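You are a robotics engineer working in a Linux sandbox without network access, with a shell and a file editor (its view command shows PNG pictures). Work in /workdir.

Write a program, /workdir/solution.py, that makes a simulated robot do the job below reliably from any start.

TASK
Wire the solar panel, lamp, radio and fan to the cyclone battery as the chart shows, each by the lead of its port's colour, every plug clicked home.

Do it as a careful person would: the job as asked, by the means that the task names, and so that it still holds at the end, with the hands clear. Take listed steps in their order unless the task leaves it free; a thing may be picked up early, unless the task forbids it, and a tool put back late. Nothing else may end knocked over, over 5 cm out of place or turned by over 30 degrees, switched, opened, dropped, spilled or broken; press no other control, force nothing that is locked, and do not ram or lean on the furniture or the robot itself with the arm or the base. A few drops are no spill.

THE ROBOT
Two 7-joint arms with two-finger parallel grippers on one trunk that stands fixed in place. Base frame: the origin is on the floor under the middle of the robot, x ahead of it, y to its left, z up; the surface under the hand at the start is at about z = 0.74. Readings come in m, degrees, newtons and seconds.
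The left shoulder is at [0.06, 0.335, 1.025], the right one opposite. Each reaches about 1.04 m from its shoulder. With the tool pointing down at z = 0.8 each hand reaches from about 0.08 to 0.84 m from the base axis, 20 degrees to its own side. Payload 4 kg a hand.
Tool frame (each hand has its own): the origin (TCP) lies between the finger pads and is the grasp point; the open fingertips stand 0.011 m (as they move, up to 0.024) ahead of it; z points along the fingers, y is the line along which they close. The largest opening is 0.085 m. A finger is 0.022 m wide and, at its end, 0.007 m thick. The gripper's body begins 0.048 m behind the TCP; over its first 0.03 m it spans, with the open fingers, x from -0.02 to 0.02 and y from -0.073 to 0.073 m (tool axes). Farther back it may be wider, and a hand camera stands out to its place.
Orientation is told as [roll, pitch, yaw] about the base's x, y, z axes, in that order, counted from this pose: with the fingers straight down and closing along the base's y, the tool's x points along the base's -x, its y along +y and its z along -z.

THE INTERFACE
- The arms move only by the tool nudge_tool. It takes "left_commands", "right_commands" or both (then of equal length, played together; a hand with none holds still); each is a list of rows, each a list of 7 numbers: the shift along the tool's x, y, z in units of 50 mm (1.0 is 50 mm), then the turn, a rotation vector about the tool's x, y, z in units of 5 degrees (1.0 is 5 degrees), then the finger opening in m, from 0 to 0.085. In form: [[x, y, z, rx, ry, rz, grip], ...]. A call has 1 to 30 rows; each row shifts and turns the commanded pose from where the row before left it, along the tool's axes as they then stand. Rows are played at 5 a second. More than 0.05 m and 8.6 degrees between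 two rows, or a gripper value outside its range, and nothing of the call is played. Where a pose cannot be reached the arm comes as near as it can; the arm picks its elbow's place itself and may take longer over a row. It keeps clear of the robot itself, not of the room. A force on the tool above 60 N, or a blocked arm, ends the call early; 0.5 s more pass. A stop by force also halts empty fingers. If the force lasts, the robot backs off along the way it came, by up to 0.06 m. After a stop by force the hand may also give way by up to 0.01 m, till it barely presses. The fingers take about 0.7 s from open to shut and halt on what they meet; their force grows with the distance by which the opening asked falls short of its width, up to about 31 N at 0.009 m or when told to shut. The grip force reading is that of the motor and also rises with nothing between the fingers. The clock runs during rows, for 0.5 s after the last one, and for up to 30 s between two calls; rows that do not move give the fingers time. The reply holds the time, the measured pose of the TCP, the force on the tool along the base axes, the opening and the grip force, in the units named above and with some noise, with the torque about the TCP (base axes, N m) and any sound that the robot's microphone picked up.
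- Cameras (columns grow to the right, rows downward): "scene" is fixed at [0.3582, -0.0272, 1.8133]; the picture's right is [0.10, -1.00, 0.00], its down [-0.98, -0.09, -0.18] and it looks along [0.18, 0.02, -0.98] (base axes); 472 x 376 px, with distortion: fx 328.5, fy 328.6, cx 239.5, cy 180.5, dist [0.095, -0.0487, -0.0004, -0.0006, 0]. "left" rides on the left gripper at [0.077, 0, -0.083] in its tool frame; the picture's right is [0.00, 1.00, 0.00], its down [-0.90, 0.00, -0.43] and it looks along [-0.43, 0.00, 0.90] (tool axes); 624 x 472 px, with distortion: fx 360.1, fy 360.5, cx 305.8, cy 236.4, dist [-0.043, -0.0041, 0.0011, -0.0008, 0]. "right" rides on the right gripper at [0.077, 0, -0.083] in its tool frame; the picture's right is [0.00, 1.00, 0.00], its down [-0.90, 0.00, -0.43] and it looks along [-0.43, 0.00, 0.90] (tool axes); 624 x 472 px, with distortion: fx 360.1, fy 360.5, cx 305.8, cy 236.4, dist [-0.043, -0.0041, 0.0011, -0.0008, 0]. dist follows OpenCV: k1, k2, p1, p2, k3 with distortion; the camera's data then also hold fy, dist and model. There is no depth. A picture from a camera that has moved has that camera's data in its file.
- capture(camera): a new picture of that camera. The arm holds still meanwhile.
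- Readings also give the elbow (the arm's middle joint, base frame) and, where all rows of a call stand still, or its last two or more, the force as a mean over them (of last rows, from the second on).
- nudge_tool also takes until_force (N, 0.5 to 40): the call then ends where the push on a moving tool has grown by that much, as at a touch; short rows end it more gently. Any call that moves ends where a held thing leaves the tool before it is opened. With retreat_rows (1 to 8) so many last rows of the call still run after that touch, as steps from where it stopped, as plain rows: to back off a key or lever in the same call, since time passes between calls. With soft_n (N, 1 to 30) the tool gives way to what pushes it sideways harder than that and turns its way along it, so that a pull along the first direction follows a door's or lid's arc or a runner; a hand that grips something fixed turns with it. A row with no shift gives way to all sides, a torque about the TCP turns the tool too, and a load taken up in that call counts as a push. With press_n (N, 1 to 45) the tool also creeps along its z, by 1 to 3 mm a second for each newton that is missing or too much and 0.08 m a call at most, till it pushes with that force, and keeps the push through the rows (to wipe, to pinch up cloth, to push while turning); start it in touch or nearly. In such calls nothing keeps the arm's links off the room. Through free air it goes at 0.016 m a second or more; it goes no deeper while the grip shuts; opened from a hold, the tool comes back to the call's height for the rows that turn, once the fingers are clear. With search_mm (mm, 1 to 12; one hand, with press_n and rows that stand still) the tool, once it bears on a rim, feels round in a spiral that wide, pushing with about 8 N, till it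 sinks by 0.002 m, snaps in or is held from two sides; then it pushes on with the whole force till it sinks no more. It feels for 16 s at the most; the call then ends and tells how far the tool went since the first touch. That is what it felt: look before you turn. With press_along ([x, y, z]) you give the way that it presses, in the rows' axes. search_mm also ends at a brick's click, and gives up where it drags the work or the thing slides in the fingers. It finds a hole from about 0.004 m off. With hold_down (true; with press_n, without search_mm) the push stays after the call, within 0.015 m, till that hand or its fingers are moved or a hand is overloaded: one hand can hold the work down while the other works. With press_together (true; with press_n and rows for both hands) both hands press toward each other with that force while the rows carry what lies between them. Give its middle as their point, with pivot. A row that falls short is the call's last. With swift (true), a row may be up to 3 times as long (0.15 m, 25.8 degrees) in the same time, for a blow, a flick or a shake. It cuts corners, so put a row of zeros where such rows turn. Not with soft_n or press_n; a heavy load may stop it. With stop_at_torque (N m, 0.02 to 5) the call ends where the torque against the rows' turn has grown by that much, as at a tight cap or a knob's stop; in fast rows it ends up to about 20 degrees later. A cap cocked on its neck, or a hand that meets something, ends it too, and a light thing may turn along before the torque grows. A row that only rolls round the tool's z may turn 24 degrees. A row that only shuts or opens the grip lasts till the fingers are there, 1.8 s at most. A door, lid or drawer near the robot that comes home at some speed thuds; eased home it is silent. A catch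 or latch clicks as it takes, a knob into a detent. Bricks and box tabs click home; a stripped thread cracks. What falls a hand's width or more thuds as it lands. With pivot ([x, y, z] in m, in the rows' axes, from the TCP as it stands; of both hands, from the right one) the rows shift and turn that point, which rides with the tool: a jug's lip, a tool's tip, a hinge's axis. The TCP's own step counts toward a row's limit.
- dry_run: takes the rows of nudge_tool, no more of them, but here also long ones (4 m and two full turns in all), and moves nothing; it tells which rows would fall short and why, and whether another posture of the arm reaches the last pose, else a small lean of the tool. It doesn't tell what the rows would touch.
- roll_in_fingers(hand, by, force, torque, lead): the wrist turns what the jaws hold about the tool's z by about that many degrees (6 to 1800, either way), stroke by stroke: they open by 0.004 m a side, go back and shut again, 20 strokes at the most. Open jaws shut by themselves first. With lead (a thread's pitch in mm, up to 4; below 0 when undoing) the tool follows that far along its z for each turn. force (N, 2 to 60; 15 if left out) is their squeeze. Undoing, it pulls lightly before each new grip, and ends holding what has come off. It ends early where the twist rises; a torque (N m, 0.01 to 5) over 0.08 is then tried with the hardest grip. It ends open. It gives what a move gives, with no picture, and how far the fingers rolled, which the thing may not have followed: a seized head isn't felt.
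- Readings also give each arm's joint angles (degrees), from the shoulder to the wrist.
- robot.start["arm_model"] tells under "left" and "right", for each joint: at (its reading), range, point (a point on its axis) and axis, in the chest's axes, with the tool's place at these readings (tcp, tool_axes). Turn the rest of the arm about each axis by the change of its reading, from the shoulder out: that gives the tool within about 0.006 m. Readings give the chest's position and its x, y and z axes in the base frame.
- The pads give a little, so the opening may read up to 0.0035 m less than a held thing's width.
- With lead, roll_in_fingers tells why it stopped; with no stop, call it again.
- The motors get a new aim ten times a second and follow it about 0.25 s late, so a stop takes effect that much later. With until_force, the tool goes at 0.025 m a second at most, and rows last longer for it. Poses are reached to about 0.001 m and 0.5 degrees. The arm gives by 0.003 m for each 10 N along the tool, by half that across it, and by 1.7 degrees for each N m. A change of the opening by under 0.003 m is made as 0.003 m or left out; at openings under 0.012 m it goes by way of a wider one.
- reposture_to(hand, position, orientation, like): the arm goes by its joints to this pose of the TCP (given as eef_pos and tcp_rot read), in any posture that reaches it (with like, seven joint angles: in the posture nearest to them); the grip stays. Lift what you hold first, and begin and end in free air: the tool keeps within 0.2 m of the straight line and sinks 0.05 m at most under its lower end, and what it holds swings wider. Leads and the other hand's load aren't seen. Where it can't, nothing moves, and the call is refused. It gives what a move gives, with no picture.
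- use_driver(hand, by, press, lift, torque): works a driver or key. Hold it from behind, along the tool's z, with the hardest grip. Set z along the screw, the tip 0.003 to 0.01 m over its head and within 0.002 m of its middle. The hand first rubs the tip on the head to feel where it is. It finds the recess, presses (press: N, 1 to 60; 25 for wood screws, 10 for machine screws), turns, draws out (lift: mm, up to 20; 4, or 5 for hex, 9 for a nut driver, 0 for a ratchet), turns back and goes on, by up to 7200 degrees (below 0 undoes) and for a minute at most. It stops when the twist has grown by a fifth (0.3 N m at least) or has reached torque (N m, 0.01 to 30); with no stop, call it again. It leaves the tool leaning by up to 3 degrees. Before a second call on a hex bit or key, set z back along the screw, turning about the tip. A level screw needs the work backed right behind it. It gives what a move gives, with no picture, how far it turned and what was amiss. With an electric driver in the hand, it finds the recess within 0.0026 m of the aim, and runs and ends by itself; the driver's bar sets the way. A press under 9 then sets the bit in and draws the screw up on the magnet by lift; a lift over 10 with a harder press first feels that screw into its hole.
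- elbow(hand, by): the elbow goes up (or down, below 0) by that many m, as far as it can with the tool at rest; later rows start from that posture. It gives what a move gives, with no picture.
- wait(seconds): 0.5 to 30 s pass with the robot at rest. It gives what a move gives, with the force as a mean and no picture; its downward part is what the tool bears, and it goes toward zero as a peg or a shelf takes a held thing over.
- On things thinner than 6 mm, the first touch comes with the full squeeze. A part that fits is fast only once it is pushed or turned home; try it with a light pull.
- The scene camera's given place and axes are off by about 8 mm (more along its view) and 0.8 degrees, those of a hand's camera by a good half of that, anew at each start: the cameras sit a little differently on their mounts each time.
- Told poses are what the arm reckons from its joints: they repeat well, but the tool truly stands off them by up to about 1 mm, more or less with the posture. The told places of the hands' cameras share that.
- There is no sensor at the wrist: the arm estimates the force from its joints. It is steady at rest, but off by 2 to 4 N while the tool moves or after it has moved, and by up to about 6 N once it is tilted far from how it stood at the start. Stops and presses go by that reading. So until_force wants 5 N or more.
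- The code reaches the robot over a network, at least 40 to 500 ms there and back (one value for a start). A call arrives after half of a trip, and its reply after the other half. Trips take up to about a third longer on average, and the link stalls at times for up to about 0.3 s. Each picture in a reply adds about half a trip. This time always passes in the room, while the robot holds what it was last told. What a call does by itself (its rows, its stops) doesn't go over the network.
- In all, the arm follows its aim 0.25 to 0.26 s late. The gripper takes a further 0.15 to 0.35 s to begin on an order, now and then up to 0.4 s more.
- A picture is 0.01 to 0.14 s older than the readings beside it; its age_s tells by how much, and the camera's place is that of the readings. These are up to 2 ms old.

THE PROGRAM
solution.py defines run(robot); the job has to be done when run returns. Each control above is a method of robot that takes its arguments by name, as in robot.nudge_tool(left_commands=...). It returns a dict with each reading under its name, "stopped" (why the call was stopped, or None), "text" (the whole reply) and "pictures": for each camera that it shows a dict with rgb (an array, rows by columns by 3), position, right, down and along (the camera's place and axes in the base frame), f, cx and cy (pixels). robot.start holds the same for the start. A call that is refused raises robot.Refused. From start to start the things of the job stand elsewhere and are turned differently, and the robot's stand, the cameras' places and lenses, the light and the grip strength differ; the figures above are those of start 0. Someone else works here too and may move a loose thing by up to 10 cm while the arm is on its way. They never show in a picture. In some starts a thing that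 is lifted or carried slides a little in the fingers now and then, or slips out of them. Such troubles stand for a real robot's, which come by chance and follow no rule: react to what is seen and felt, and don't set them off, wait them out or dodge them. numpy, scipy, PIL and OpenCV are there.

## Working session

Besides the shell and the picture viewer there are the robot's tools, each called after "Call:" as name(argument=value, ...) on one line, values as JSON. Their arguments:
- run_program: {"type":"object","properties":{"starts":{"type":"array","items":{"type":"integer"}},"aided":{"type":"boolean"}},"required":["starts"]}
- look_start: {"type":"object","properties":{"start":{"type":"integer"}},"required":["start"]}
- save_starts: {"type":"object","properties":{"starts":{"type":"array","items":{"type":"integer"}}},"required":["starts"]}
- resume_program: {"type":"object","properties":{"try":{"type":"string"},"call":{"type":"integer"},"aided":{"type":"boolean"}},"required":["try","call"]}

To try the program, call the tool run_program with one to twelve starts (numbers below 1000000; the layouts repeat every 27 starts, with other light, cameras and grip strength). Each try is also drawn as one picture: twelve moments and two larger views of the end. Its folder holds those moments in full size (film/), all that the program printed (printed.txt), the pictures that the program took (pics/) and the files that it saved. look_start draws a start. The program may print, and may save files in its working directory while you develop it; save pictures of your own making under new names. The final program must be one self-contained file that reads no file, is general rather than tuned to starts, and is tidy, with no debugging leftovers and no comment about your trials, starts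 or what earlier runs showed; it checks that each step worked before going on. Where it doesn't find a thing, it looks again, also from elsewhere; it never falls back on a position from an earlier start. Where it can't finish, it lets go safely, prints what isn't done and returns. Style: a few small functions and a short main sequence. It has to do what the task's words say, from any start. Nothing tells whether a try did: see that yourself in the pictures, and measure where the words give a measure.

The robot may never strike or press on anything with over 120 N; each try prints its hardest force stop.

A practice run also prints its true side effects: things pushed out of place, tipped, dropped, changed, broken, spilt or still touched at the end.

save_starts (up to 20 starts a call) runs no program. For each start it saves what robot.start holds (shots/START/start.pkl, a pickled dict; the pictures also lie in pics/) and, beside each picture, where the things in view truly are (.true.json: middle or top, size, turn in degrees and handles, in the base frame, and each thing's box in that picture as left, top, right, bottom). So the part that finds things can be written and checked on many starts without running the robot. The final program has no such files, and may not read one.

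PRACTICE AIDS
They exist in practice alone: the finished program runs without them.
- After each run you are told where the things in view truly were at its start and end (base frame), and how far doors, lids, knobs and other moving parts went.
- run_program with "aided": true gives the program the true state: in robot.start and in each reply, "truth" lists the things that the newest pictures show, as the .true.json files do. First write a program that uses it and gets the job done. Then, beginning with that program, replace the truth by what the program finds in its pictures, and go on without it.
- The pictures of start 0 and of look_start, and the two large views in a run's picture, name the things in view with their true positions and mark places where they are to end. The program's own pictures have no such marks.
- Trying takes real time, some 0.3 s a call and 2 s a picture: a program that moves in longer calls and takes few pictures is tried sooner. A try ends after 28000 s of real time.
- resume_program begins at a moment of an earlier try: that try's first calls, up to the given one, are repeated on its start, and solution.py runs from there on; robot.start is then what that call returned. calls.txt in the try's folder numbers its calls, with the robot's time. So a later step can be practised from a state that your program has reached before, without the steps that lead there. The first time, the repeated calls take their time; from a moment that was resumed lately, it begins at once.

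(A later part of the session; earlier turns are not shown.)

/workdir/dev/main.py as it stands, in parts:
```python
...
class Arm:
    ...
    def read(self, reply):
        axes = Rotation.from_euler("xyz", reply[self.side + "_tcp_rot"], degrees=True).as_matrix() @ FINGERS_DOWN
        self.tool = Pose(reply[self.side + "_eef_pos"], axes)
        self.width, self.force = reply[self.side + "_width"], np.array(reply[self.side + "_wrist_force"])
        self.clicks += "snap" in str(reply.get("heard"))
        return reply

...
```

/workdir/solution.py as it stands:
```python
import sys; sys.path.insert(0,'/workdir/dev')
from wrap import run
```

```bash
cd /workdir/dev; cat publish.sh; ./publish.sh; python3 - <<'EOF'
import ast,collections
s=open('/workdir/solution.py').read(); t=ast.parse(s)
loads=collections.Counter(n.id for n in ast.walk(t) if isinstance(n,ast.Name) and isinstance(n.ctx,ast.Load))
attrs=collections.Counter(n.attr for n in ast.walk(t) if isinstance(n,ast.Attribute) and isinstance(n.ctx,ast.Load))
for n in ast.walk(t):
    if isinstance(n,(ast.FunctionDef,ast.ClassDef)) and not loads[n.name] and not attrs[n.name] and not n.name.startswith('__'): print('unused def',n.name)
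    if isinstance(n,ast.Name) and isinstance(n.ctx,ast.Store) and not loads[n.id]: print('unused var',n.id,n.lineno)
    if isinstance(n,ast.Attribute) and isinstance(n.ctx,ast.Store) and not attrs[n.attr]: print('unused attr',n.attr)
    if isinstance(n,ast.FunctionDef):
        used={m.id for m in ast.walk(n) if isinstance(m,ast.Name)}
        for a in n.args.args:
            if a.arg not in used and a.arg!='self': print('unused arg',n.name,a.arg)
        if n.end_lineno-n.lineno>25: print('long',n.name,n.end_lineno-n.lineno)
print(len(s.splitlines()))
EOF
sed -n '/^class Bench/,$p' /workdir/solution.py | sed -n '38,400p'
```

```text
#!/bin/bash
# copies main.py to solution.py
grep -v '^    return best$' /workdir/dev/main.py > /workdir/solution.py
python3 - <<'PY'
s=open('/workdir/dev/main.py').read()
a="        port.at[:2] = place\n    return best\n"
assert s.count(a)==1
open('/workdir/solution.py','w').write(s.replace(a,"        port.at[:2] = place\n"))
PY
python3 -m py_compile /workdir/solution.py && wc -l /workdir/solution.py
792 /workdir/solution.py
long calibrate 26
long make_room 26
unused def run
unused var _ 551
unused var _ 347
unused var _ 288
unused var _ 781
unused var _ 201
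unused var _ 549
792
        if arm.tool.at[2] < HIGH - 0.02:
            self.withdraw(arm)
            arm.move(self.gate(arm, arm.tool.at))
        if not arm.parked:
            arm.swing(Pose([0.38, arm.out * 0.55, HIGH], aim(arm.out * 50, 0)))
            arm.parked = True

    def bring(self, arm, goal, grip):
        """Takes an empty hand to goal, clear of the devices and with the other arm out of the way."""
        self.park(next(other for other in self.arms if other is not arm))
        if arm.parked:
            arm.swing(self.gate(arm, goal.at))
            arm.parked = False
        far, low = np.linalg.norm(goal.at[:2] - arm.tool.at[:2]) > 0.06, goal.at[2] < LOW
        if far:
            self.withdraw(arm)
        arm.grip = grip
        if far and (low or goal.at[0] > self.aisle):
            arm.move(Pose([min(goal.at[0], self.aisle), goal.at[1], max(goal.at[2], LOW)], goal.axes))
        arm.go(goal, **({"until_force": 15} if low else {}))

    def look_at(self, target, yaw, tilts, distance, off=1.0, grip=SHUT):
        arm, tilt = self.way(lambda tilt: [viewpoint(target, aim(yaw, tilt), distance, off)], tilts)
        self.bring(arm, viewpoint(target, aim(yaw, tilt), distance, off), grip)
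        return arm.look()


# ---------------------------------------------------------------- the ports

def find_ports(bench):
    """Looks along the row, from high up and then from nearer, till two ports of each colour are known."""
    bench.ports = ports = []
    for count, y in enumerate(SURVEY):
        if count > 1 and ports:
            view = bench.look_at(np.array([bench.aisle + 0.07, y, PORT_Z]), 0, (15, 10), 0.28)
        else:
            arm = bench.arms[int(y < 0)]
            bench.bring(arm, Pose([0.35, y, HIGH], aim(0, 15)), OPEN)
            view = arm.look()
        for colour in CHART:
            for ring in find_rings(view, colour):
                ring.at = view.cast(view.project(ring.at), PORT_Z)
                ports[:] = [p for p in ports if p.colour != colour or p.distance(ring) > 0.05] + [Port(ring, colour)]
        pairs = [[p for p in ports if p.colour == colour] for colour in CHART]
        if all(len(pair) == 2 for pair in pairs):
            for pair in pairs:
                pair.sort(key=lambda port: -sum(map(port.distance, ports)))
                pair[0].twin, pair[1].twin = pair[::-1]
                pair[1].on_battery = pair[1].firm = True
            ports[:] = sum(pairs, [])
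            return
    raise Trouble("not all eight ports were found")


def calibrate(bench, arm):
    """Finds how a hand's camera truly sits, from the battery's ports seen from several sides."""
    ports = [port for port in bench.ports if port.on_battery]
    middle = np.mean([port.at for port in ports], axis=0)
    bench.bring(arm, viewpoint(middle, aim(0, 15), 0.28), SHUT)
    sights = []
    for yaw, tilt, roll, distance in CALIBRATION:
        arm.move(viewpoint(middle, aim(arm.out * yaw, tilt, arm.out * roll), distance))
        view = arm.look()
        sights += [(view, i, view.axes @ (ring.at - view.at)) for i, port in enumerate(ports)
                   for ring in find_rings(view, port.colour) if ring.distance(port) < 0.05]

    def misfit(x):
        errors = [x[:6] / [0.004, 0.004, 0.012, 0.006, 0.006, 0.006], [(x[6] - PORT_Z) / 0.0005]]
        for view, i, seen in sights:
            view.remount(x[:6])
            due = view.axes @ ([*x[7 + 2 * i:9 + 2 * i], x[6]] - view.at)
            errors.append(np.r_[(due[:2] / due[2] - seen[:2] / seen[2]) / 0.0012, (due[2] / seen[2] - 1) / 0.01])
        return np.concatenate(errors)

    guess = np.r_[np.zeros(6), PORT_Z, np.ravel([port.at[:2] for port in ports])]
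    best = least_squares(misfit, guess, loss="soft_l1", x_scale="jac")
    if len(sights) < 12 or np.percentile(np.abs(best.fun), 90) > 3:
        raise Trouble(f"the {arm.side} camera could not be calibrated")
    arm.mount = best.x[:6]
    for port, place in zip(ports, best.x[7:].reshape(-1, 2)):
        port.at[:2] = place


def update_port(view, port):
    """Takes a port's pose from a picture; tells whether it was seen."""
    near = [r for r in find_rings(view, port.colour) if r.distance(port) < min(0.13, r.distance(port.twin))]
    guess = Pose(view.cast(view.project(near[0].at), PORT_Z), near[0].axes) if near else port
    outline, reaches = (ring_outline, (2, 2)) if near else (rim_outline, (10, 6, 3, 2))
    ring, score = fit(view, port.colour, outline, guess, UPRIGHT, reaches)
    if score > 0.55:
        port.firm = port.on_battery or port.firm and ring.distance(port) < 0.006
        port.at, port.axes = ring.at, turned(ring.yaw)
    return score > 0.55


def look_at_port(bench, port):
    for yaw, distance in ((0, 0.22), (20, 0.3), (-20, 0.3)):
        view = bench.look_at(port.at, yaw, (15, 10), distance)
        if update_port(view, port):
            return view
    raise Trouble(f"the {port} was not found")


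def shove(bench, port, stroke):
    """Pushes a device by that stroke, with shut fingers just under its port; tells whether it came to a stand."""
    length = np.linalg.norm(stroke)
    way = np.array(stroke) / length

    def poses(tilt):
        return [fingers_at(Pose(port.at - 0.012 * way, turned()), tilt, TOE, 0, PORT_Z - 0.012)]
    arm, tilt = bench.way(poses, (20, 15, 10))
    start = poses(tilt)[0]
    bench.bring(arm, start.moved(z=-HOVER), SHUT)
    arm.go(start, until_force=8)
    force = arm.push(way, [0.016] + [0.004] * round(length / 0.004), 23)
    port.at = port.at + way * max((arm.tool.at - start.at) @ way - 0.012, 0)
    arm.move(arm.tool.shifted([-0.03, 0, 0.03]))
    look_at_port(bench, port)
    return force > 23


def back_up(bench, port):
    """Slides a light device squarely against the rail behind it, so that it stands firm for its plug."""
    if not any(shove(bench, port, [0.09, 0, 0]) for _ in range(2)):
        raise Trouble(f"the {CHART[port.colour]} does not stand against the rail")
    for _ in range(3):
        if abs(port.yaw) > 2:
            aside = DEPTH * np.sin(np.radians(port.yaw))
            shove(bench, port, [0.01 + 0.4 * abs(aside), aside, 0])
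    port.firm = True


def examine(bench, port):
    """Looks whether a port holds a plug at all; one that stands out no longer counts as home."""
    view = look_at_port(bench, port)
    occupied = view.shows(port.colour, port.point(circle(-0.018, 0.003))).mean() > 0.5
    if occupied and port.filled:
        fits = [fit(view, port.colour, boot_outline, port.moved(-gap), SEATED, (5, 3, 2)) for gap in (0, 0.006, 0.012)]
        port.filled = port.distance(max(fits, key=lambda found: found[1])[0]) < 0.0038
    port.filled = port.filled and occupied
    return occupied


# ---------------------------------------------------------------- the plugs

def find_plug(bench, port):
    """The loose plug that is nearest a port along the row, and the picture that shows it."""
    best = None
    for before, beside, yaw in SEARCH:
        target = np.array([port.at[0] - before, port.at[1] + port.toward * beside, TABLE])
        view = bench.look_at(target, yaw, (0, -8), 0.3, off=10, grip=OPEN)
        plugs = sorted(find_plugs(view, port), key=lambda plug: port.toward * plug.at[1])
        if plugs:
            best = plugs[0], view
            if port.twin.filled or len(plugs) > 1 or plugs[0].distance(port) < plugs[0].distance(port.twin):
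                break
    if best is None:
        raise Trouble(f"no loose {port.colour} plug was found")
    return best


def plug_grasp(plug, tilt):
    """The tool pose at the body of a loose plug."""
    return plug.carry(fingers_at(ORIGIN, tilt, HEEL, 0.0245, -0.005))


def boot_grasp(port, tilt, below=0.009):
    """The tool pose at the boot of a plug that is started in its port."""
    return fingers_at(port, tilt, TOE, 0.0365, PORT_Z - below)


def lookouts(port):
    """Where a held plug waits so that the camera sees both it and the port."""
    return [port.moved(-0.04, port.toward * 0.05, 0.065), port.moved(-0.07, port.toward * 0.065, 0.06)]


def errand(plug, port):
    """The poses that a hand passes to bring a plug to a port, by tilt, and the tilts that clear the device."""
    def poses(tilt):
        hand = plug.local(plug_grasp(plug, tilt))
        places = plug, plug.moved(-0.017, 0, HOVER), lookouts(port)[0], port.moved(-0.03)
        return [place.carry(hand) for place in places]
    return poses, (20, 16) if port.on_battery else (20, 15, 10)


def take(arm, tool, widths):
    """Comes down on a lead and shuts the fingers on it."""
    arm.go(tool.moved(z=-0.02), tolerance=0.001, until_force=8)
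    arm.move(tool, 0.005, until_force=8)
    if arm.tool.at[2] < tool.at[2] + 0.003:
        arm.set_grip(SHUT)
    if not widths[0] < arm.width < widths[1]:
        arm.let_go()
        raise Trouble("the fingers did not get a clean hold of the lead")


def lay_down(arm, tool, height):
    """Carries a held lead at that height to a pose, or as far as it comes without a pull, and leaves it there."""
    arm.move(Pose([*arm.tool.at[:2], height], arm.tool.axes), 0.01, until_force=7)
    arm.move(Pose([*tool.at[:2], arm.tool.at[2]], tool.axes), 0.02, until_force=7)
    arm.move(Pose([*arm.tool.at[:2], tool.at[2] + 0.001], tool.axes), 0.005, until_force=6)
    arm.let_go(WIDE)


def make_room(bench, view, plug, port, choice):
    """Moves a plug that is hemmed in or out of reach to a free place, holding its lead where there is room."""
    def awkwardness(spot):
        tried = sum(spot.distance(old) < 0.015 for old in port.tried)
        too_near = max(0, spot.at[0] + 0.05 + 0.03 * abs(spot.axes[1, 0]) - port.at[0])
        return (crowding(view, port.colour, spot) + 0.3 * spot.distance(plug) + 0.2 * bench.overhung(spot)
                + 3 * too_near + 0.1 * tried)

    spot = min(follow_lead(view, port.colour, plug), key=awkwardness)
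    port.tried.append(spot)
    turn = np.clip(-plug.yaw, -60, 60)
    spot = spot.moved(yaw=180 * (abs(spot.moved(yaw=turn / 2).yaw) > 90))
    places = [Pose([bench.aisle + x, plug.at[1] + y, PLUG_Z], turned(plug.yaw + turn))
              for x in np.arange(-0.07, 0.021, 0.015) for y in np.arange(-0.12, 0.121, 0.015)]
    places.sort(key=lambda place: crowding(view, port.colour, place.moved(-0.018), 0.03, np.inf)
                + 0.3 * place.distance(plug) + 0.15 * place.distance(port) + 0.15 * place.distance(port.twin))
    for place in places:
        def poses(tilt):
            tool = fingers_at(spot, tilt, HEEL, 0.011, TABLE + 0.0005)
            return [tool, place.carry(plug.local(tool))]
        if bench.ways(*errand(place, port)) and bench.ways(poses, (8, 0)):
            break
    arm, tilt = bench.way(poses, (8, 0), choice)
    start, end = poses(tilt)
    bench.bring(arm, start.moved(z=-HOVER), AJAR)
    take(arm, start, (0.001, 0.016))
    lay_down(arm, end, start.at[2] + 0.025 + 0.4 * spot.distance(plug))


def pick(bench, arm, plug, colour, tilt):
    """Takes a plug off the table; gives its pose in the tool's frame."""
    bench.bring(arm, plug_grasp(plug, tilt).moved(z=-HOVER), AJAR)
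    view = arm.look()
    fits = [fit(view, colour, plug_outline, plug.moved(z=z, pitch=pitch), LYING, (12, 6, 3, 2)) for z, pitch in RESTS]
    plug, score = max(fits, key=lambda found: found[1] + 0.1 * (found is fits[0]))
    if score < 0.5:
        raise Trouble(f"the {colour} plug is no longer where it was seen")
    take(arm, plug_grasp(plug, tilt), (0.011, 0.0148))
    held = arm.tool.local(Pose(plug.at, turned(arm.tool.yaw, plug.pitch)))
    held.at[1] = 0
    return held


def line_up(bench, arm, held, port):
    """Carries the held plug to just before its port, measuring both on the way."""
    hand = held.local(ORIGIN)
    arm.go(Pose([min(arm.tool.at[0], bench.aisle), arm.tool.at[1], LOW], arm.tool.axes), 0.02)
    for lookout in lookouts(port):
        arm.go(lookout.carry(hand), 0.02)
        view = arm.look()
        plug, score = fit(view, port.colour, boot_outline, arm.tool.carry(held), HELD)
        if update_port(view, port) and score > 0.68 and arm.width > 0.011:
            break
    else:
        raise Trouble(f"the plug has shifted in the fingers, or the {port} is out of sight")
    hand = plug.local(arm.tool)
    arm.go(port.moved(-0.03, 0, 0.03).carry(hand), 0.02)
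    arm.go(port.moved(-0.016, 0, 0.0004).carry(hand), 0.02, tolerance=0.0008)


def insert(arm, port, tilt):
    """Starts the held plug in its port, then grips its boot and pushes on its shoulder till it clicks."""
    clicks = arm.clicks
    arm.push(port.axes[:, 0], [0.011] + [0.003] * 8, 14)
    if arm.clicks == clicks and arm.width > 0.011:
        started = port.moved(y=port.local(arm.tool).at[1])
        arm.set_grip(AJAR)
        arm.go(boot_grasp(started, tilt), 0.006, tolerance=0.001)
        arm.set_grip(SHUT)
    if arm.clicks == clicks and arm.width > 0.003:
        arm.push(port.axes[:, 0], [0.005] * 16, 40)
    if arm.clicks == clicks:
        port.firm = port.on_battery
        raise Trouble(f"the plug did not click into the {port}")


def put_back(bench, arm, tool):
    """Draws a held plug away from the ports and lays it down with the hand at that pose."""
    if arm.grip == SHUT and arm.width > 0.001:
        arm.move(arm.tool.shifted([min(-0.02, bench.aisle - arm.tool.at[0]), 0, 0]), 0.01)
        lay_down(arm, Pose(np.minimum(tool.at, [bench.aisle - 0.02, 1, 1]), tool.axes), LOW)
    else:
        arm.let_go()


def take_out(bench, port, choice):
    """Takes a plug that hangs loose in its port back to the table."""
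    def poses(tilt):
        return [boot_grasp(port, tilt, 0.022), plug_grasp(port.moved(-0.08, 0, PLUG_Z - PORT_Z), tilt)]
    arm, tilt = bench.way(poses, (15, 10), choice)
    start, end = poses(tilt)
    bench.bring(arm, start.moved(z=-HOVER), AJAR)
    take(arm, start, (0.003, 0.016))
    put_back(bench, arm, end)


def fetchable_plug(bench, port, attempt):
    """Finds the plug for a port, and first moves it to a better place where that is needed."""
    plug, view = find_plug(bench, port)
    middle = plug.moved(-0.014)
    hemmed_in = crowding(view, port.colour, middle) > 0.015 or bench.overhung(middle) or plug.at[0] > port.at[0] - 0.02
    if hemmed_in or abs(plug.yaw) > (50 if attempt else 85) or attempt % 3 == 2 or not bench.ways(*errand(plug, port)):
        make_room(bench, view, plug, port, attempt // 2)
        plug, view = find_plug(bench, port)
    return plug


def plug_in(bench, port, attempt):
    """One attempt at a port. A plug that does not go in is laid back where it was taken."""
    if examine(bench, port):
        take_out(bench, port, attempt // 2)
    if not port.firm:
        back_up(bench, port)
    plug = fetchable_plug(bench, port, attempt)
    arm, tilt = bench.way(*errand(plug, port), attempt // 2)
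    held = pick(bench, arm, plug, port.colour, tilt)
    place = arm.tool
    try:
        line_up(bench, arm, held, port)
        insert(arm, port, tilt)
    except Trouble:
        put_back(bench, arm, place)
        raise
    port.filled = True
    arm.let_go()


# ---------------------------------------------------------------- the job

def prepare(bench):
    find_ports(bench)
    for arm in bench.arms[::-1]:
        calibrate(bench, arm)


def stand_clear(bench):
    for arm in bench.arms:
        bench.park(arm)


def run(robot):
    def works(step, *arguments):
        try:
            step(bench, *arguments)
            return True
        except (Trouble, robot.Refused) as trouble:
            print(trouble)
            return False

    bench = Bench(robot)
    works(stand_clear)
    ready = any(works(prepare) for _ in range(3))
    for first in range(0, 18, 6):
        if ready and not all(port.filled for port in bench.ports):
            for port in bench.ports:
                for attempt in range(first, first + 6):
                    if not port.filled:
                        works(plug_in, port, attempt)
            for port in bench.ports[::-1]:
```

Call:
run_program(starts=[2001,2002,2003,2004,2005,2006,2007,2008,2009], aided=false)

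```text
start 2001: the program ran to its end; ended at 693 s after 415 calls; force stops 0; side effects: none; picture: runs/029_start2001/film.png
truly, at the start (base frame, m): red lead middle [0.302, 0.122, 0.734]; red plug middle [0.406, -0.038, 0.746], turned -95.0 degrees; red plug middle [0.419, 0.27, 0.746], turned -95.0 degrees; yellow lead middle [0.338, 0.063, 0.743]; yellow plug middle [0.414, 0.009, 0.746], turned -91.0 degrees; yellow plug middle [0.405, 0.119, 0.746], turned -91.0 degrees; blue lead middle [0.362, -0.182, 0.743]; blue plug middle [0.445, -0.129, 0.746], turned -94.0 degrees; blue plug middle [0.424, -0.253, 0.746], turned -94.0 degrees; green lead middle [0.331, -0.265, 0.742]; green plug middle [0.407, -0.084, 0.746], turned -76.0 degrees; green plug middle [0.474, -0.399, 0.746], turned -76.0 degrees; storm lamp middle [0.593, 0.132, 0.827], turned -79.0 degrees; cyclone battery middle [0.599, -0.045, 0.835], turned -86.0 degrees
truly, at the end (base frame, m): red lead middle [0.429, 0.122, 0.756]; red plug middle [0.531, -0.026, 0.781], turned -86.0 degrees; red plug middle [0.54, 0.281, 0.782], turned -90.0 degrees; yellow lead middle [0.465, 0.082, 0.778]; yellow plug middle [0.529, 0.021, 0.782], turned -86.0 degrees; yellow plug middle [0.54, 0.141, 0.782], turned -90.0 degrees; blue lead middle [0.466, -0.186, 0.776]; blue plug middle [0.537, -0.12, 0.782], turned -86.0 degrees; blue plug middle [0.54, -0.248, 0.782], turned -89.0 degrees; green lead middle [0.425, -0.234, 0.757]; green plug middle [0.534, -0.073, 0.782], turned -86.0 degrees; green plug middle [0.541, -0.388, 0.782], turned -89.0 degrees; battery fan middle [0.606, -0.388, 0.838], turned -90.0 degrees; solar panel middle [0.606, 0.282, 0.862], turned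 -90.0 degrees
All eight plugs are home.

start 2002: the program ran to its end; ended at 806 s after 401 calls; force stops 0; side effects: none; picture: runs/029_start2002/film.png
truly, at the start (base frame, m): red lead middle [0.253, 0.108, 0.743]; red plug middle [0.374, -0.042, 0.746], turned -89.0 degrees; red plug middle [0.355, 0.27, 0.746], turned -89.0 degrees; yellow lead middle [0.283, 0.09, 0.743]; yellow plug middle [0.369, 0.052, 0.746], turned -80.0 degrees; yellow plug middle [0.338, 0.158, 0.746], turned -80.0 degrees; blue lead middle [0.277, -0.194, 0.743]; blue plug middle [0.353, -0.13, 0.746], turned -87.0 degrees; blue plug middle [0.348, -0.255, 0.746], turned -87.0 degrees; green lead middle [0.267, -0.274, 0.743]; green plug middle [0.345, -0.093, 0.746], turned -76.0 degrees; green plug middle [0.409, -0.408, 0.746], turned -76.0 degrees; cyclone battery middle [0.48, -0.042, 0.835], turned -89.0 degrees; storm radio middle [0.488, -0.236, 0.808], turned -89.0 degrees; storm lamp middle [0.505, 0.13, 0.827], turned -90.0 degrees; battery fan middle [0.506, -0.374, 0.838], turned -90.0 degrees
truly, at the end (base frame, m): red lead middle [0.316, 0.132, 0.757]; red plug middle [0.414, -0.019, 0.782], turned -89.0 degrees; red plug middle [0.439, 0.283, 0.783], turned -90.0 degrees; yellow lead middle [0.354, 0.084, 0.777]; yellow plug middle [0.412, 0.028, 0.782], turned -89.0 degrees; yellow plug middle [0.44, 0.13, 0.782], turned -91.0 degrees; blue lead middle [0.355, -0.179, 0.776]; blue plug middle [0.416, -0.114, 0.782], turned -89.0 degrees; blue plug middle [0.441, -0.236, 0.782], turned -89.0 degrees; green lead middle [0.314, -0.222, 0.756]; green plug middle [0.415, -0.066, 0.781], turned -89.0 degrees; green plug middle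 [0.44, -0.375, 0.782], turned -90.0 degrees; battery fan middle [0.506, -0.375, 0.838], turned -90.0 degrees; solar panel middle [0.506, 0.283, 0.862], turned -90.0 degrees; storm radio middle [0.506, -0.236, 0.808], turned -90.0 degrees
All eight plugs are home.

start 2003: the program ran to its end; ended at 670 s after 391 calls; force stops 0; side effects: none; picture: runs/029_start2003/film.png
truly, at the start (base frame, m): red lead middle [0.424, 0.285, 0.743]; red plug middle [0.538, 0.138, 0.746], turned -84.0 degrees; red plug middle [0.532, 0.451, 0.746], turned -85.0 degrees; yellow lead middle [0.483, 0.22, 0.743]; yellow plug middle [0.578, 0.222, 0.746], turned -57.0 degrees; yellow plug middle [0.508, 0.298, 0.746], turned -62.0 degrees; blue lead middle [0.465, -0.014, 0.743]; blue plug middle [0.552, 0.034, 0.746], turned -98.0 degrees; blue plug middle [0.523, -0.088, 0.746], turned -98.0 degrees; green lead middle [0.397, -0.09, 0.743]; green plug middle [0.492, 0.082, 0.746], turned -82.0 degrees; green plug middle [0.526, -0.238, 0.746], turned -82.0 degrees; storm radio middle [0.636, -0.079, 0.808], turned -92.0 degrees; cyclone battery middle [0.655, 0.1, 0.835], turned -90.0 degrees; battery fan middle [0.646, -0.245, 0.838], turned -85.0 degrees
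truly, at the end (base frame, m): red lead middle [0.48, 0.277, 0.757]; red plug middle [0.589, 0.124, 0.782], turned -90.0 degrees; red plug middle [0.59, 0.434, 0.782], turned -89.0 degrees; yellow lead middle [0.519, 0.228, 0.775]; yellow plug middle [0.59, 0.171, 0.782], turned -90.0 degrees; yellow plug middle [0.591, 0.285, 0.782], turned -90.0 degrees; blue lead middle [0.515, -0.024, 0.776]; blue plug middle [0.59, 0.029, 0.782], turned -90.0 degrees; blue plug middle [0.59, -0.079, 0.782], turned -90.0 degrees; green lead middle [0.48, -0.082, 0.757]; green plug middle [0.59, 0.077, 0.782], turned -92.0 degrees; green plug middle [0.59, -0.243, 0.783], turned -89.0 degrees; solar panel middle [0.656, 0.434, 0.862], turned -90.0 degrees
All eight plugs are home.

start 2004: the program ran to its end; ended at 671 s after 394 calls; force stops 0; side effects: none; picture: runs/029_start2004/film.png
truly, at the start (base frame, m): red lead middle [0.357, 0.193, 0.743]; red plug middle [0.445, 0.023, 0.746], turned -101.0 degrees; red plug middle [0.49, 0.331, 0.746], turned -101.0 degrees; yellow lead middle [0.365, 0.167, 0.743]; yellow plug middle [0.413, 0.087, 0.746], turned -116.0 degrees; yellow plug middle [0.449, 0.19, 0.746], turned -116.0 degrees; blue lead middle [0.372, -0.096, 0.743]; blue plug middle [0.467, -0.072, 0.746], turned -113.0 degrees; blue plug middle [0.408, -0.182, 0.746], turned -113.0 degrees; green lead middle [0.316, -0.163, 0.74]; green plug middle [0.446, -0.016, 0.746], turned -94.0 degrees; green plug middle [0.409, -0.334, 0.746], turned -94.0 degrees; storm radio middle [0.595, -0.199, 0.808], turned -93.0 degrees; battery fan middle [0.581, -0.348, 0.838], turned -98.0 degrees; storm lamp middle [0.603, 0.177, 0.827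], turned -88.0 degrees; cyclone battery middle [0.586, 0.003, 0.835], turned -88.0 degrees
truly, at the end (base frame, m): red lead middle [0.419, 0.171, 0.756]; red plug middle [0.52, 0.025, 0.782], turned -88.0 degrees; red plug middle [0.541, 0.322, 0.782], turned -90.0 degrees; yellow lead middle [0.458, 0.128, 0.774]; yellow plug middle [0.518, 0.071, 0.781], turned -87.0 degrees; yellow plug middle [0.54, 0.178, 0.782], turned -90.0 degrees; blue lead middle [0.459, -0.137, 0.776]; blue plug middle [0.523, -0.069, 0.782], turned -88.0 degrees; blue plug middle [0.541, -0.2, 0.782], turned -90.0 degrees; green lead middle [0.423, -0.192, 0.757]; green plug middle [0.521, -0.023, 0.782], turned -87.0 degrees; green plug middle [0.541, -0.355, 0.782], turned -90.0 degrees; battery fan middle [0.606, -0.355, 0.838], turned -90.0 degrees; solar panel middle [0.606, 0.322, 0.862], turned -90.0 degrees
All eight plugs are home.

start 2005: the program ran to its end; ended at 752 s after 410 calls; force stops 0; side effects: none; picture: runs/029_start2005/film.png
truly, at the start (base frame, m): red lead middle [0.294, 0.149, 0.743]; red plug middle [0.423, 0.007, 0.746], turned -85.0 degrees; red plug middle [0.387, 0.316, 0.746], turned -86.0 degrees; yellow lead middle [0.315, 0.153, 0.743]; yellow plug middle [0.39, 0.097, 0.746], turned -93.0 degrees; yellow plug middle [0.383, 0.207, 0.746], turned -93.0 degrees; blue lead middle [0.318, -0.138, 0.743]; blue plug middle [0.396, -0.077, 0.746], turned -88.0 degrees; blue plug middle [0.387, -0.201, 0.746], turned -88.0 degrees; green lead middle [0.316, -0.195, 0.743]; green plug middle [0.426, -0.033, 0.746], turned -87.0 degrees; green plug middle [0.429, -0.354, 0.746], turned -87.0 degrees; storm radio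 middle [0.553, -0.202, 0.808], turned -88.0 degrees; battery fan middle [0.535, -0.351, 0.838], turned -106.0 degrees; cyclone battery middle [0.532, -0.006, 0.835], turned -94.0 degrees; storm lamp middle [0.538, 0.158, 0.827], turned -92.0 degrees
truly, at the end (base frame, m): red lead middle [0.367, 0.176, 0.756]; red plug middle [0.468, 0.022, 0.782], turned -94.0 degrees; red plug middle [0.49, 0.327, 0.782], turned -90.0 degrees; yellow lead middle [0.408, 0.12, 0.776]; yellow plug middle [0.472, 0.069, 0.782], turned -93.0 degrees; yellow plug middle [0.49, 0.158, 0.782], turned -91.0 degrees; blue lead middle [0.404, -0.138, 0.776]; blue plug middle [0.461, -0.072, 0.782], turned -94.0 degrees; blue plug middle [0.491, -0.201, 0.782], turned -90.0 degrees; green lead middle [0.374, -0.194, 0.756]; green plug middle [0.465, -0.025, 0.782], turned -94.0 degrees; green plug middle [0.491, -0.366, 0.782], turned -90.0 degrees; battery fan middle [0.556, -0.366, 0.838], turned -90.0 degrees; solar panel middle [0.556, 0.327, 0.862], turned -90.0 degrees
All eight plugs are home.

start 2006: the program ran to its end; ended at 626 s after 381 calls; force stops 0; side effects: none; picture: runs/029_start2006/film.png
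truly, at the start (base frame, m): red lead middle [0.286, 0.174, 0.743]; red plug middle [0.398, 0.017, 0.746], turned -92.0 degrees; red plug middle [0.397, 0.329, 0.746], turned -92.0 degrees; yellow lead middle [0.354, 0.125, 0.743]; yellow plug middle [0.429, 0.069, 0.746], turned -93.0 degrees; yellow plug middle [0.423, 0.179, 0.746], turned -93.0 degrees; blue lead middle [0.357, -0.162, 0.743]; blue plug middle [0.43, -0.096, 0.746], turned -85.0 degrees; blue plug middle [0.429, -0.221, 0.746], turned -85.0 degrees; green lead middle [0.305, -0.169, 0.743]; green plug middle [0.444, -0.03, 0.746], turned -98.0 degrees; green plug middle [0.387, -0.347, 0.746], turned -98.0 degrees; storm lamp middle [0.545, 0.168, 0.827], turned -102.0 degrees; cyclone battery middle [0.548, -0.008, 0.835], turned -92.0 degrees; solar panel middle [0.555, 0.335, 0.862], turned -90.0 degrees; storm radio middle [0.548, -0.203, 0.808], turned -90.0 degrees
truly, at the end (base frame, m): red lead middle [0.379, 0.176, 0.756]; red plug middle [0.483, 0.018, 0.782], turned -92.0 degrees; red plug middle [0.491, 0.335, 0.782], turned -90.0 degrees; yellow lead middle [0.414, 0.113, 0.775]; yellow plug middle [0.484, 0.064, 0.782], turned -90.0 degrees; yellow plug middle [0.49, 0.159, 0.782], turned -91.0 degrees; blue lead middle [0.413, -0.141, 0.778]; blue plug middle [0.48, -0.076, 0.782], turned -92.0 degrees; blue plug middle [0.49, -0.204, 0.783], turned -89.0 degrees; green lead middle [0.373, -0.182, 0.756]; green plug middle [0.481, -0.029, 0.781], turned -93.0 degrees; green plug middle [0.491, -0.339, 0.783], turned -91.0 degrees; battery fan middle [0.556, -0.34, 0.838], turned -90.0 degrees; solar panel middle [0.556, 0.335, 0.862], turned -90.0 degrees
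All eight plugs are home.

start 2007: the program ran to its end; ended at 745 s after 420 calls; force stops 0; side effects: none; picture: runs/029_start2007/film.png
truly, at the start (base frame, m): red lead middle [0.443, 0.193, 0.743]; red plug middle [0.53, 0.022, 0.746], turned -101.0 degrees; red plug middle [0.576, 0.33, 0.746], turned -101.0 degrees; yellow lead middle [0.479, 0.174, 0.743]; yellow plug middle [0.544, 0.106, 0.746], turned -102.0 degrees; yellow plug middle [0.555, 0.216, 0.746], turned -102.0 degrees; blue lead middle [0.507, -0.126, 0.743]; blue plug middle [0.581, -0.061, 0.746], turned -85.0 degrees; blue plug middle [0.58, -0.186, 0.746], turned -85.0 degrees; green lead middle [0.473, -0.187, 0.743]; green plug middle [0.589, -0.029, 0.746], turned -89.0 degrees; green plug middle [0.582, -0.35, 0.746], turned -89.0 degrees; storm lamp middle [0.681, 0.193, 0.827], turned -81.0 degrees; solar panel middle [0.68, 0.34, 0.862], turned -88.0 degrees; cyclone battery middle [0.692, 0.005, 0.835], turned -87.0 degrees; storm radio middle [0.678, -0.174, 0.808], turned -90.0 degrees
truly, at the end (base frame, m): red lead middle [0.526, 0.18, 0.755]; red plug middle [0.625, 0.025, 0.782], turned -87.0 degrees; red plug middle [0.641, 0.34, 0.782], turned -90.0 degrees; yellow lead middle [0.563, 0.138, 0.776]; yellow plug middle [0.623, 0.072, 0.782], turned -88.0 degrees; yellow plug middle [0.641, 0.201, 0.782], turned -89.0 degrees; blue lead middle [0.559, -0.123, 0.777]; blue plug middle [0.629, -0.069, 0.782], turned -88.0 degrees; blue plug middle [0.641, -0.174, 0.782], turned -90.0 degrees; green lead middle [0.519, -0.174, 0.757]; green plug middle [0.628, -0.022, 0.782], turned -88.0 degrees; green plug middle [0.641, -0.322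, 0.782], turned -90.0 degrees
the left hand did not get there: stopped in row 5 (left hand): the held thing left the tool
the right hand did not get there: stopped in row 4 (right hand): the held thing left the tool
All eight plugs are home.

start 2008: the program ran to its end; ended at 680 s after 419 calls; force stops 0; side effects: none; picture: runs/029_start2008/film.png
truly, at the start (base frame, m): red lead middle [0.279, 0.279, 0.742]; red plug middle [0.355, 0.103, 0.746], turned -104.0 degrees; red plug middle [0.42, 0.408, 0.746], turned -104.0 degrees; yellow lead middle [0.352, 0.169, 0.743]; yellow plug middle [0.437, 0.129, 0.746], turned -81.0 degrees; yellow plug middle [0.409, 0.236, 0.746], turned -81.0 degrees; blue lead middle [0.318, -0.024, 0.743]; blue plug middle [0.416, -0.017, 0.746], turned -123.0 degrees; blue plug middle [0.338, -0.115, 0.746], turned -123.0 degrees; green lead middle [0.252, -0.151, 0.738]; green plug middle [0.325, 0.03, 0.746], turned -76.0 degrees; green plug middle [0.396, -0.283, 0.746], turned -75.0 degrees; storm radio middle [0.531, -0.153, 0.808], turned -96.0 degrees; cyclone battery middle [0.539, 0.059, 0.835], turned -87.0 degrees; storm lamp middle [0.533, 0.226, 0.827], turned -82.0 degrees; battery fan middle [0.555, -0.295, 0.838], turned -90.0 degrees
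truly, at the end (base frame, m): red lead middle [0.372, 0.231, 0.756]; red plug middle [0.473, 0.079, 0.782], turned -88.0 degrees; red plug middle [0.491, 0.385, 0.782], turned -90.0 degrees; yellow lead middle [0.409, 0.182, 0.777]; yellow plug middle [0.471, 0.126, 0.782], turned -88.0 degrees; yellow plug middle [0.491, 0.233, 0.782], turned -90.0 degrees; blue lead middle [0.413, -0.088, 0.776]; blue plug middle [0.478, -0.015, 0.782], turned -87.0 degrees; blue plug middle [0.491, -0.156, 0.782], turned -90.0 degrees; green lead middle [0.374, -0.133, 0.756]; green plug middle [0.475, 0.032, 0.782], turned -89.0 degrees; green plug middle [0.491, -0.295, 0.782], turned -90.0 degrees; solar panel middle [0.556, 0.385, 0.862], turned -90.0 degrees; battery fan middle [0.556, -0.295, 0.838], turned -90.0 degrees; storm lamp middle [0.556, 0.233, 0.827], turned -90.0 degrees
All eight plugs are home.

start 2009: the program ran to its end; ended at 962 s after 512 calls; force stops 0; side effects: none; picture: runs/029_start2009/film.png
truly, at the start (base frame, m): red lead middle [0.251, 0.298, 0.735]; red plug middle [0.345, 0.132, 0.746], turned -98.0 degrees; red plug middle [0.377, 0.438, 0.746], turned -98.0 degrees; yellow lead middle [0.32, 0.226, 0.743]; yellow plug middle [0.399, 0.176, 0.746], turned -89.0 degrees; yellow plug middle [0.385, 0.285, 0.746], turned -89.0 degrees; blue lead middle [0.315, -0.041, 0.743]; blue plug middle [0.405, 0.001, 0.746], turned -102.0 degrees; blue plug middle [0.368, -0.118, 0.746], turned -102.0 degrees; green lead middle [0.252, -0.023, 0.737]; green plug middle [0.414, 0.087, 0.746], turned -109.0 degrees; green plug middle [0.297, -0.212, 0.746], turned -109.0 degrees; storm radio middle [0.545, -0.096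, 0.808], turned -87.0 degrees; cyclone battery middle [0.527, 0.096, 0.835], turned -90.0 degrees; battery fan middle [0.53, -0.265, 0.838], turned -104.0 degrees; storm lamp middle [0.525, 0.282, 0.827], turned -82.0 degrees
truly, at the end (base frame, m): red lead middle [0.37, 0.281, 0.756]; red plug middle [0.461, 0.119, 0.782], turned -90.0 degrees; red plug middle [0.491, 0.437, 0.782], turned -90.0 degrees; yellow lead middle [0.407, 0.232, 0.776]; yellow plug middle [0.462, 0.167, 0.782], turned -91.0 degrees; yellow plug middle [0.491, 0.289, 0.782], turned -90.0 degrees; blue lead middle [0.403, -0.038, 0.777]; blue plug middle [0.461, 0.026, 0.782], turned -91.0 degrees; blue plug middle [0.491, -0.095, 0.782], turned -90.0 degrees; green lead middle [0.374, -0.104, 0.757]; green plug middle [0.462, 0.073, 0.782], turned -91.0 degrees; green plug middle [0.49, -0.277, 0.783], turned -90.0 degrees; solar panel middle [0.556, 0.437, 0.862], turned -90.0 degrees; storm lamp middle [0.556, 0.289, 0.827], turned -90.0 degrees; battery fan middle [0.556, -0.277, 0.838], turned -90.0 degrees
the fingers did not get a clean hold of the lead
the plug has shifted in the fingers, or the red port of the battery is out of sight
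the left hand did not get there: stopped in row 7 (left hand): the held thing left the tool
All eight plugs are home.
```

```bash
cd /workdir; diff <(grep -v '^    return best$' dev/main.py) solution.py && echo same; for d in runs/029_*; do echo $d snaps $(grep -c snap $d/calls.txt) thuds $(grep -c thud $d/calls.txt); done; head -3 runs/029_start2009/calls.txt | cut -c1-200
```

```text
583a584
>     return best
runs/029_start2001 snaps 0 thuds 0
runs/029_start2002 snaps 0 thuds 0
runs/029_start2003 snaps 0 thuds 0
runs/029_start2004 snaps 0 thuds 0
runs/029_start2005 snaps 0 thuds 0
runs/029_start2006 snaps 0 thuds 0
runs/029_start2007 snaps 0 thuds 0
runs/029_start2008 snaps 0 thuds 0
runs/029_start2009 snaps 0 thuds 0
1 9.3 s reposture_to
2 13.9 s reposture_to
3 18.5 s reposture_to
```

View /workdir/runs/029_start2009/film.png

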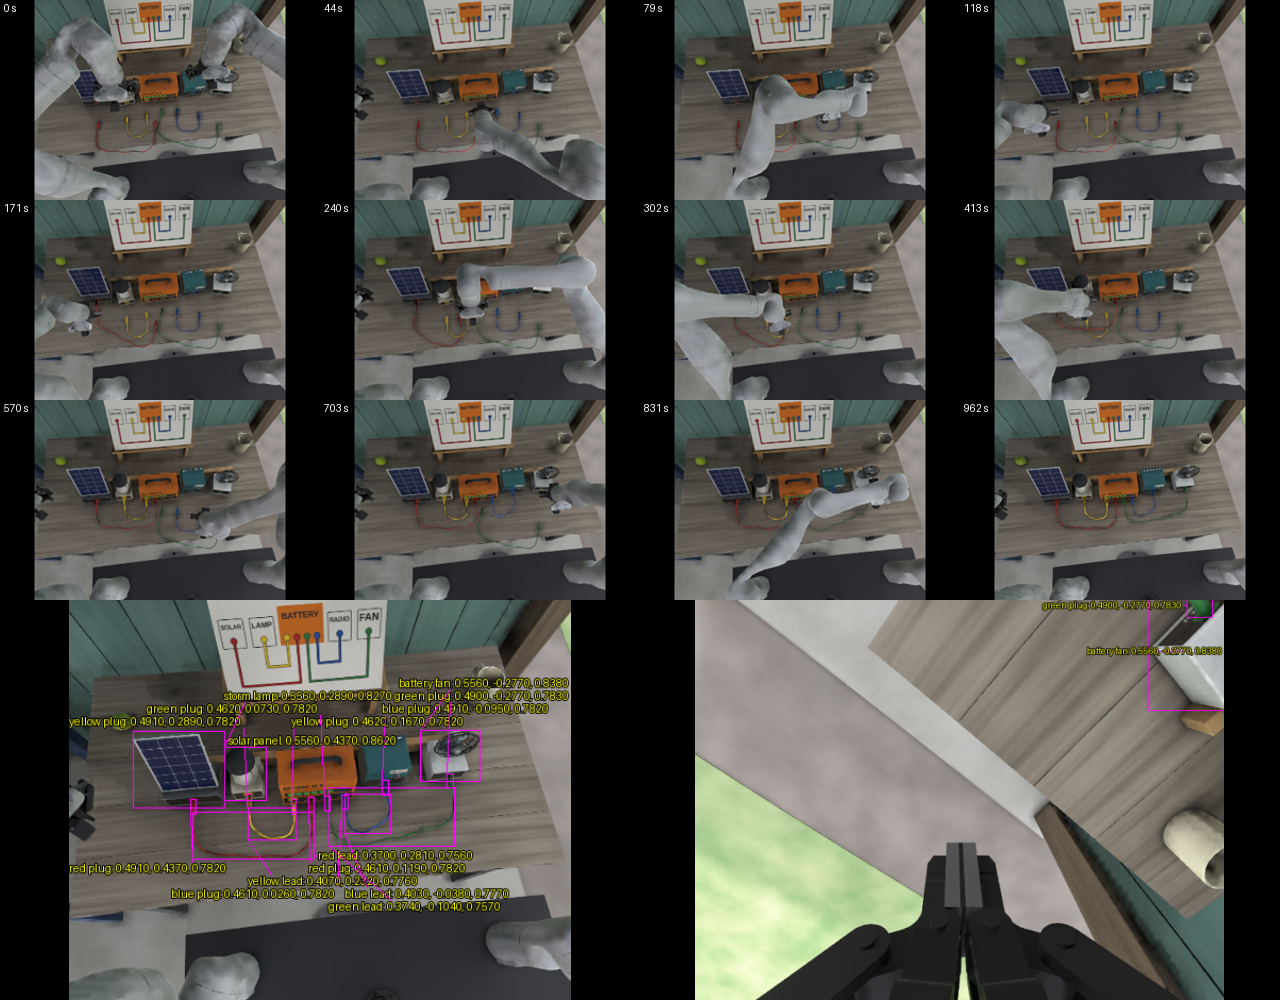

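```bash
cd /workdir; wc -l solution.py; head -30 solution.py; ls runs | tail -12
```

```text
792 solution.py
"""Wires the solar panel, lamp, radio and fan to the battery, each by the lead of its port's colour.

Ports and plugs are found with the hand cameras. Each plug is taken off the table, started in its port
and pushed home from behind its shoulder; its click and a last look tell that it is there.
Lengths are in m, angles in degrees, forces in N.
"""
import cv2
import numpy as np
from scipy.ndimage import map_coordinates
from scipy.optimize import least_squares
from scipy.spatial.transform import Rotation

# The job. A plug's frame lies at the front of its body, x along its pin; at home it is the port's frame.
CHART = {"red": "solar panel", "yellow": "lamp", "blue": "radio", "green": "fan"}
HUES = {"red": (-1, 13), "yellow": (53, 14), "blue": (222, 13), "green": (136, 25)}  # middle, half width
TABLE, PORT_Z, PLUG_Z = 0.74, 0.782, 0.7465
DEPTH = 0.1  # of the devices, from port to back
RING = (0.0069, 0.01365)  # inner and outer radius of a port's coloured ring
BODY = (0.0, 0.0065, -0.0271, 0.0065)  # x and radius at each end of a plug's parts
BOOT = (-0.0271, 0.00475, -0.040, 0.00285)
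CORD = (-0.040, 0.003, -0.050, 0.003)

# The robot.
UP, FINGERS_DOWN = np.array([0.0, 0.0, 1.0]), np.diag([-1.0, 1.0, -1.0])
HEEL, TOE = np.array([0.011, 0, 0.024]), np.array([-0.011, 0, 0.024])  # rear and front corner of the fingertips
CAMERA, CAMERA_TILT = np.array([0.077, 0, -0.083]), 25.5
SHOULDER, WRIST, SPAN = np.array([0.06, 0.335, 1.025]), 0.31, (0.255, 0.70)
ELBOW_OUT = [-10, 45, -60, 90, 45, 80, 100]
OPEN, WIDE, AJAR, SHUT = 0.085, 0.04, 0.02, 0.0
HIGH, LOW, HOVER = 1.07, 0.85, 0.05  # tool heights over the devices and over the leads; lift over a grasp
028_start60
028_start61
028_start83
029_start2001
029_start2002
029_start2003
029_start2004
029_start2005
029_start2006
029_start2007
029_start2008
029_start2009
```

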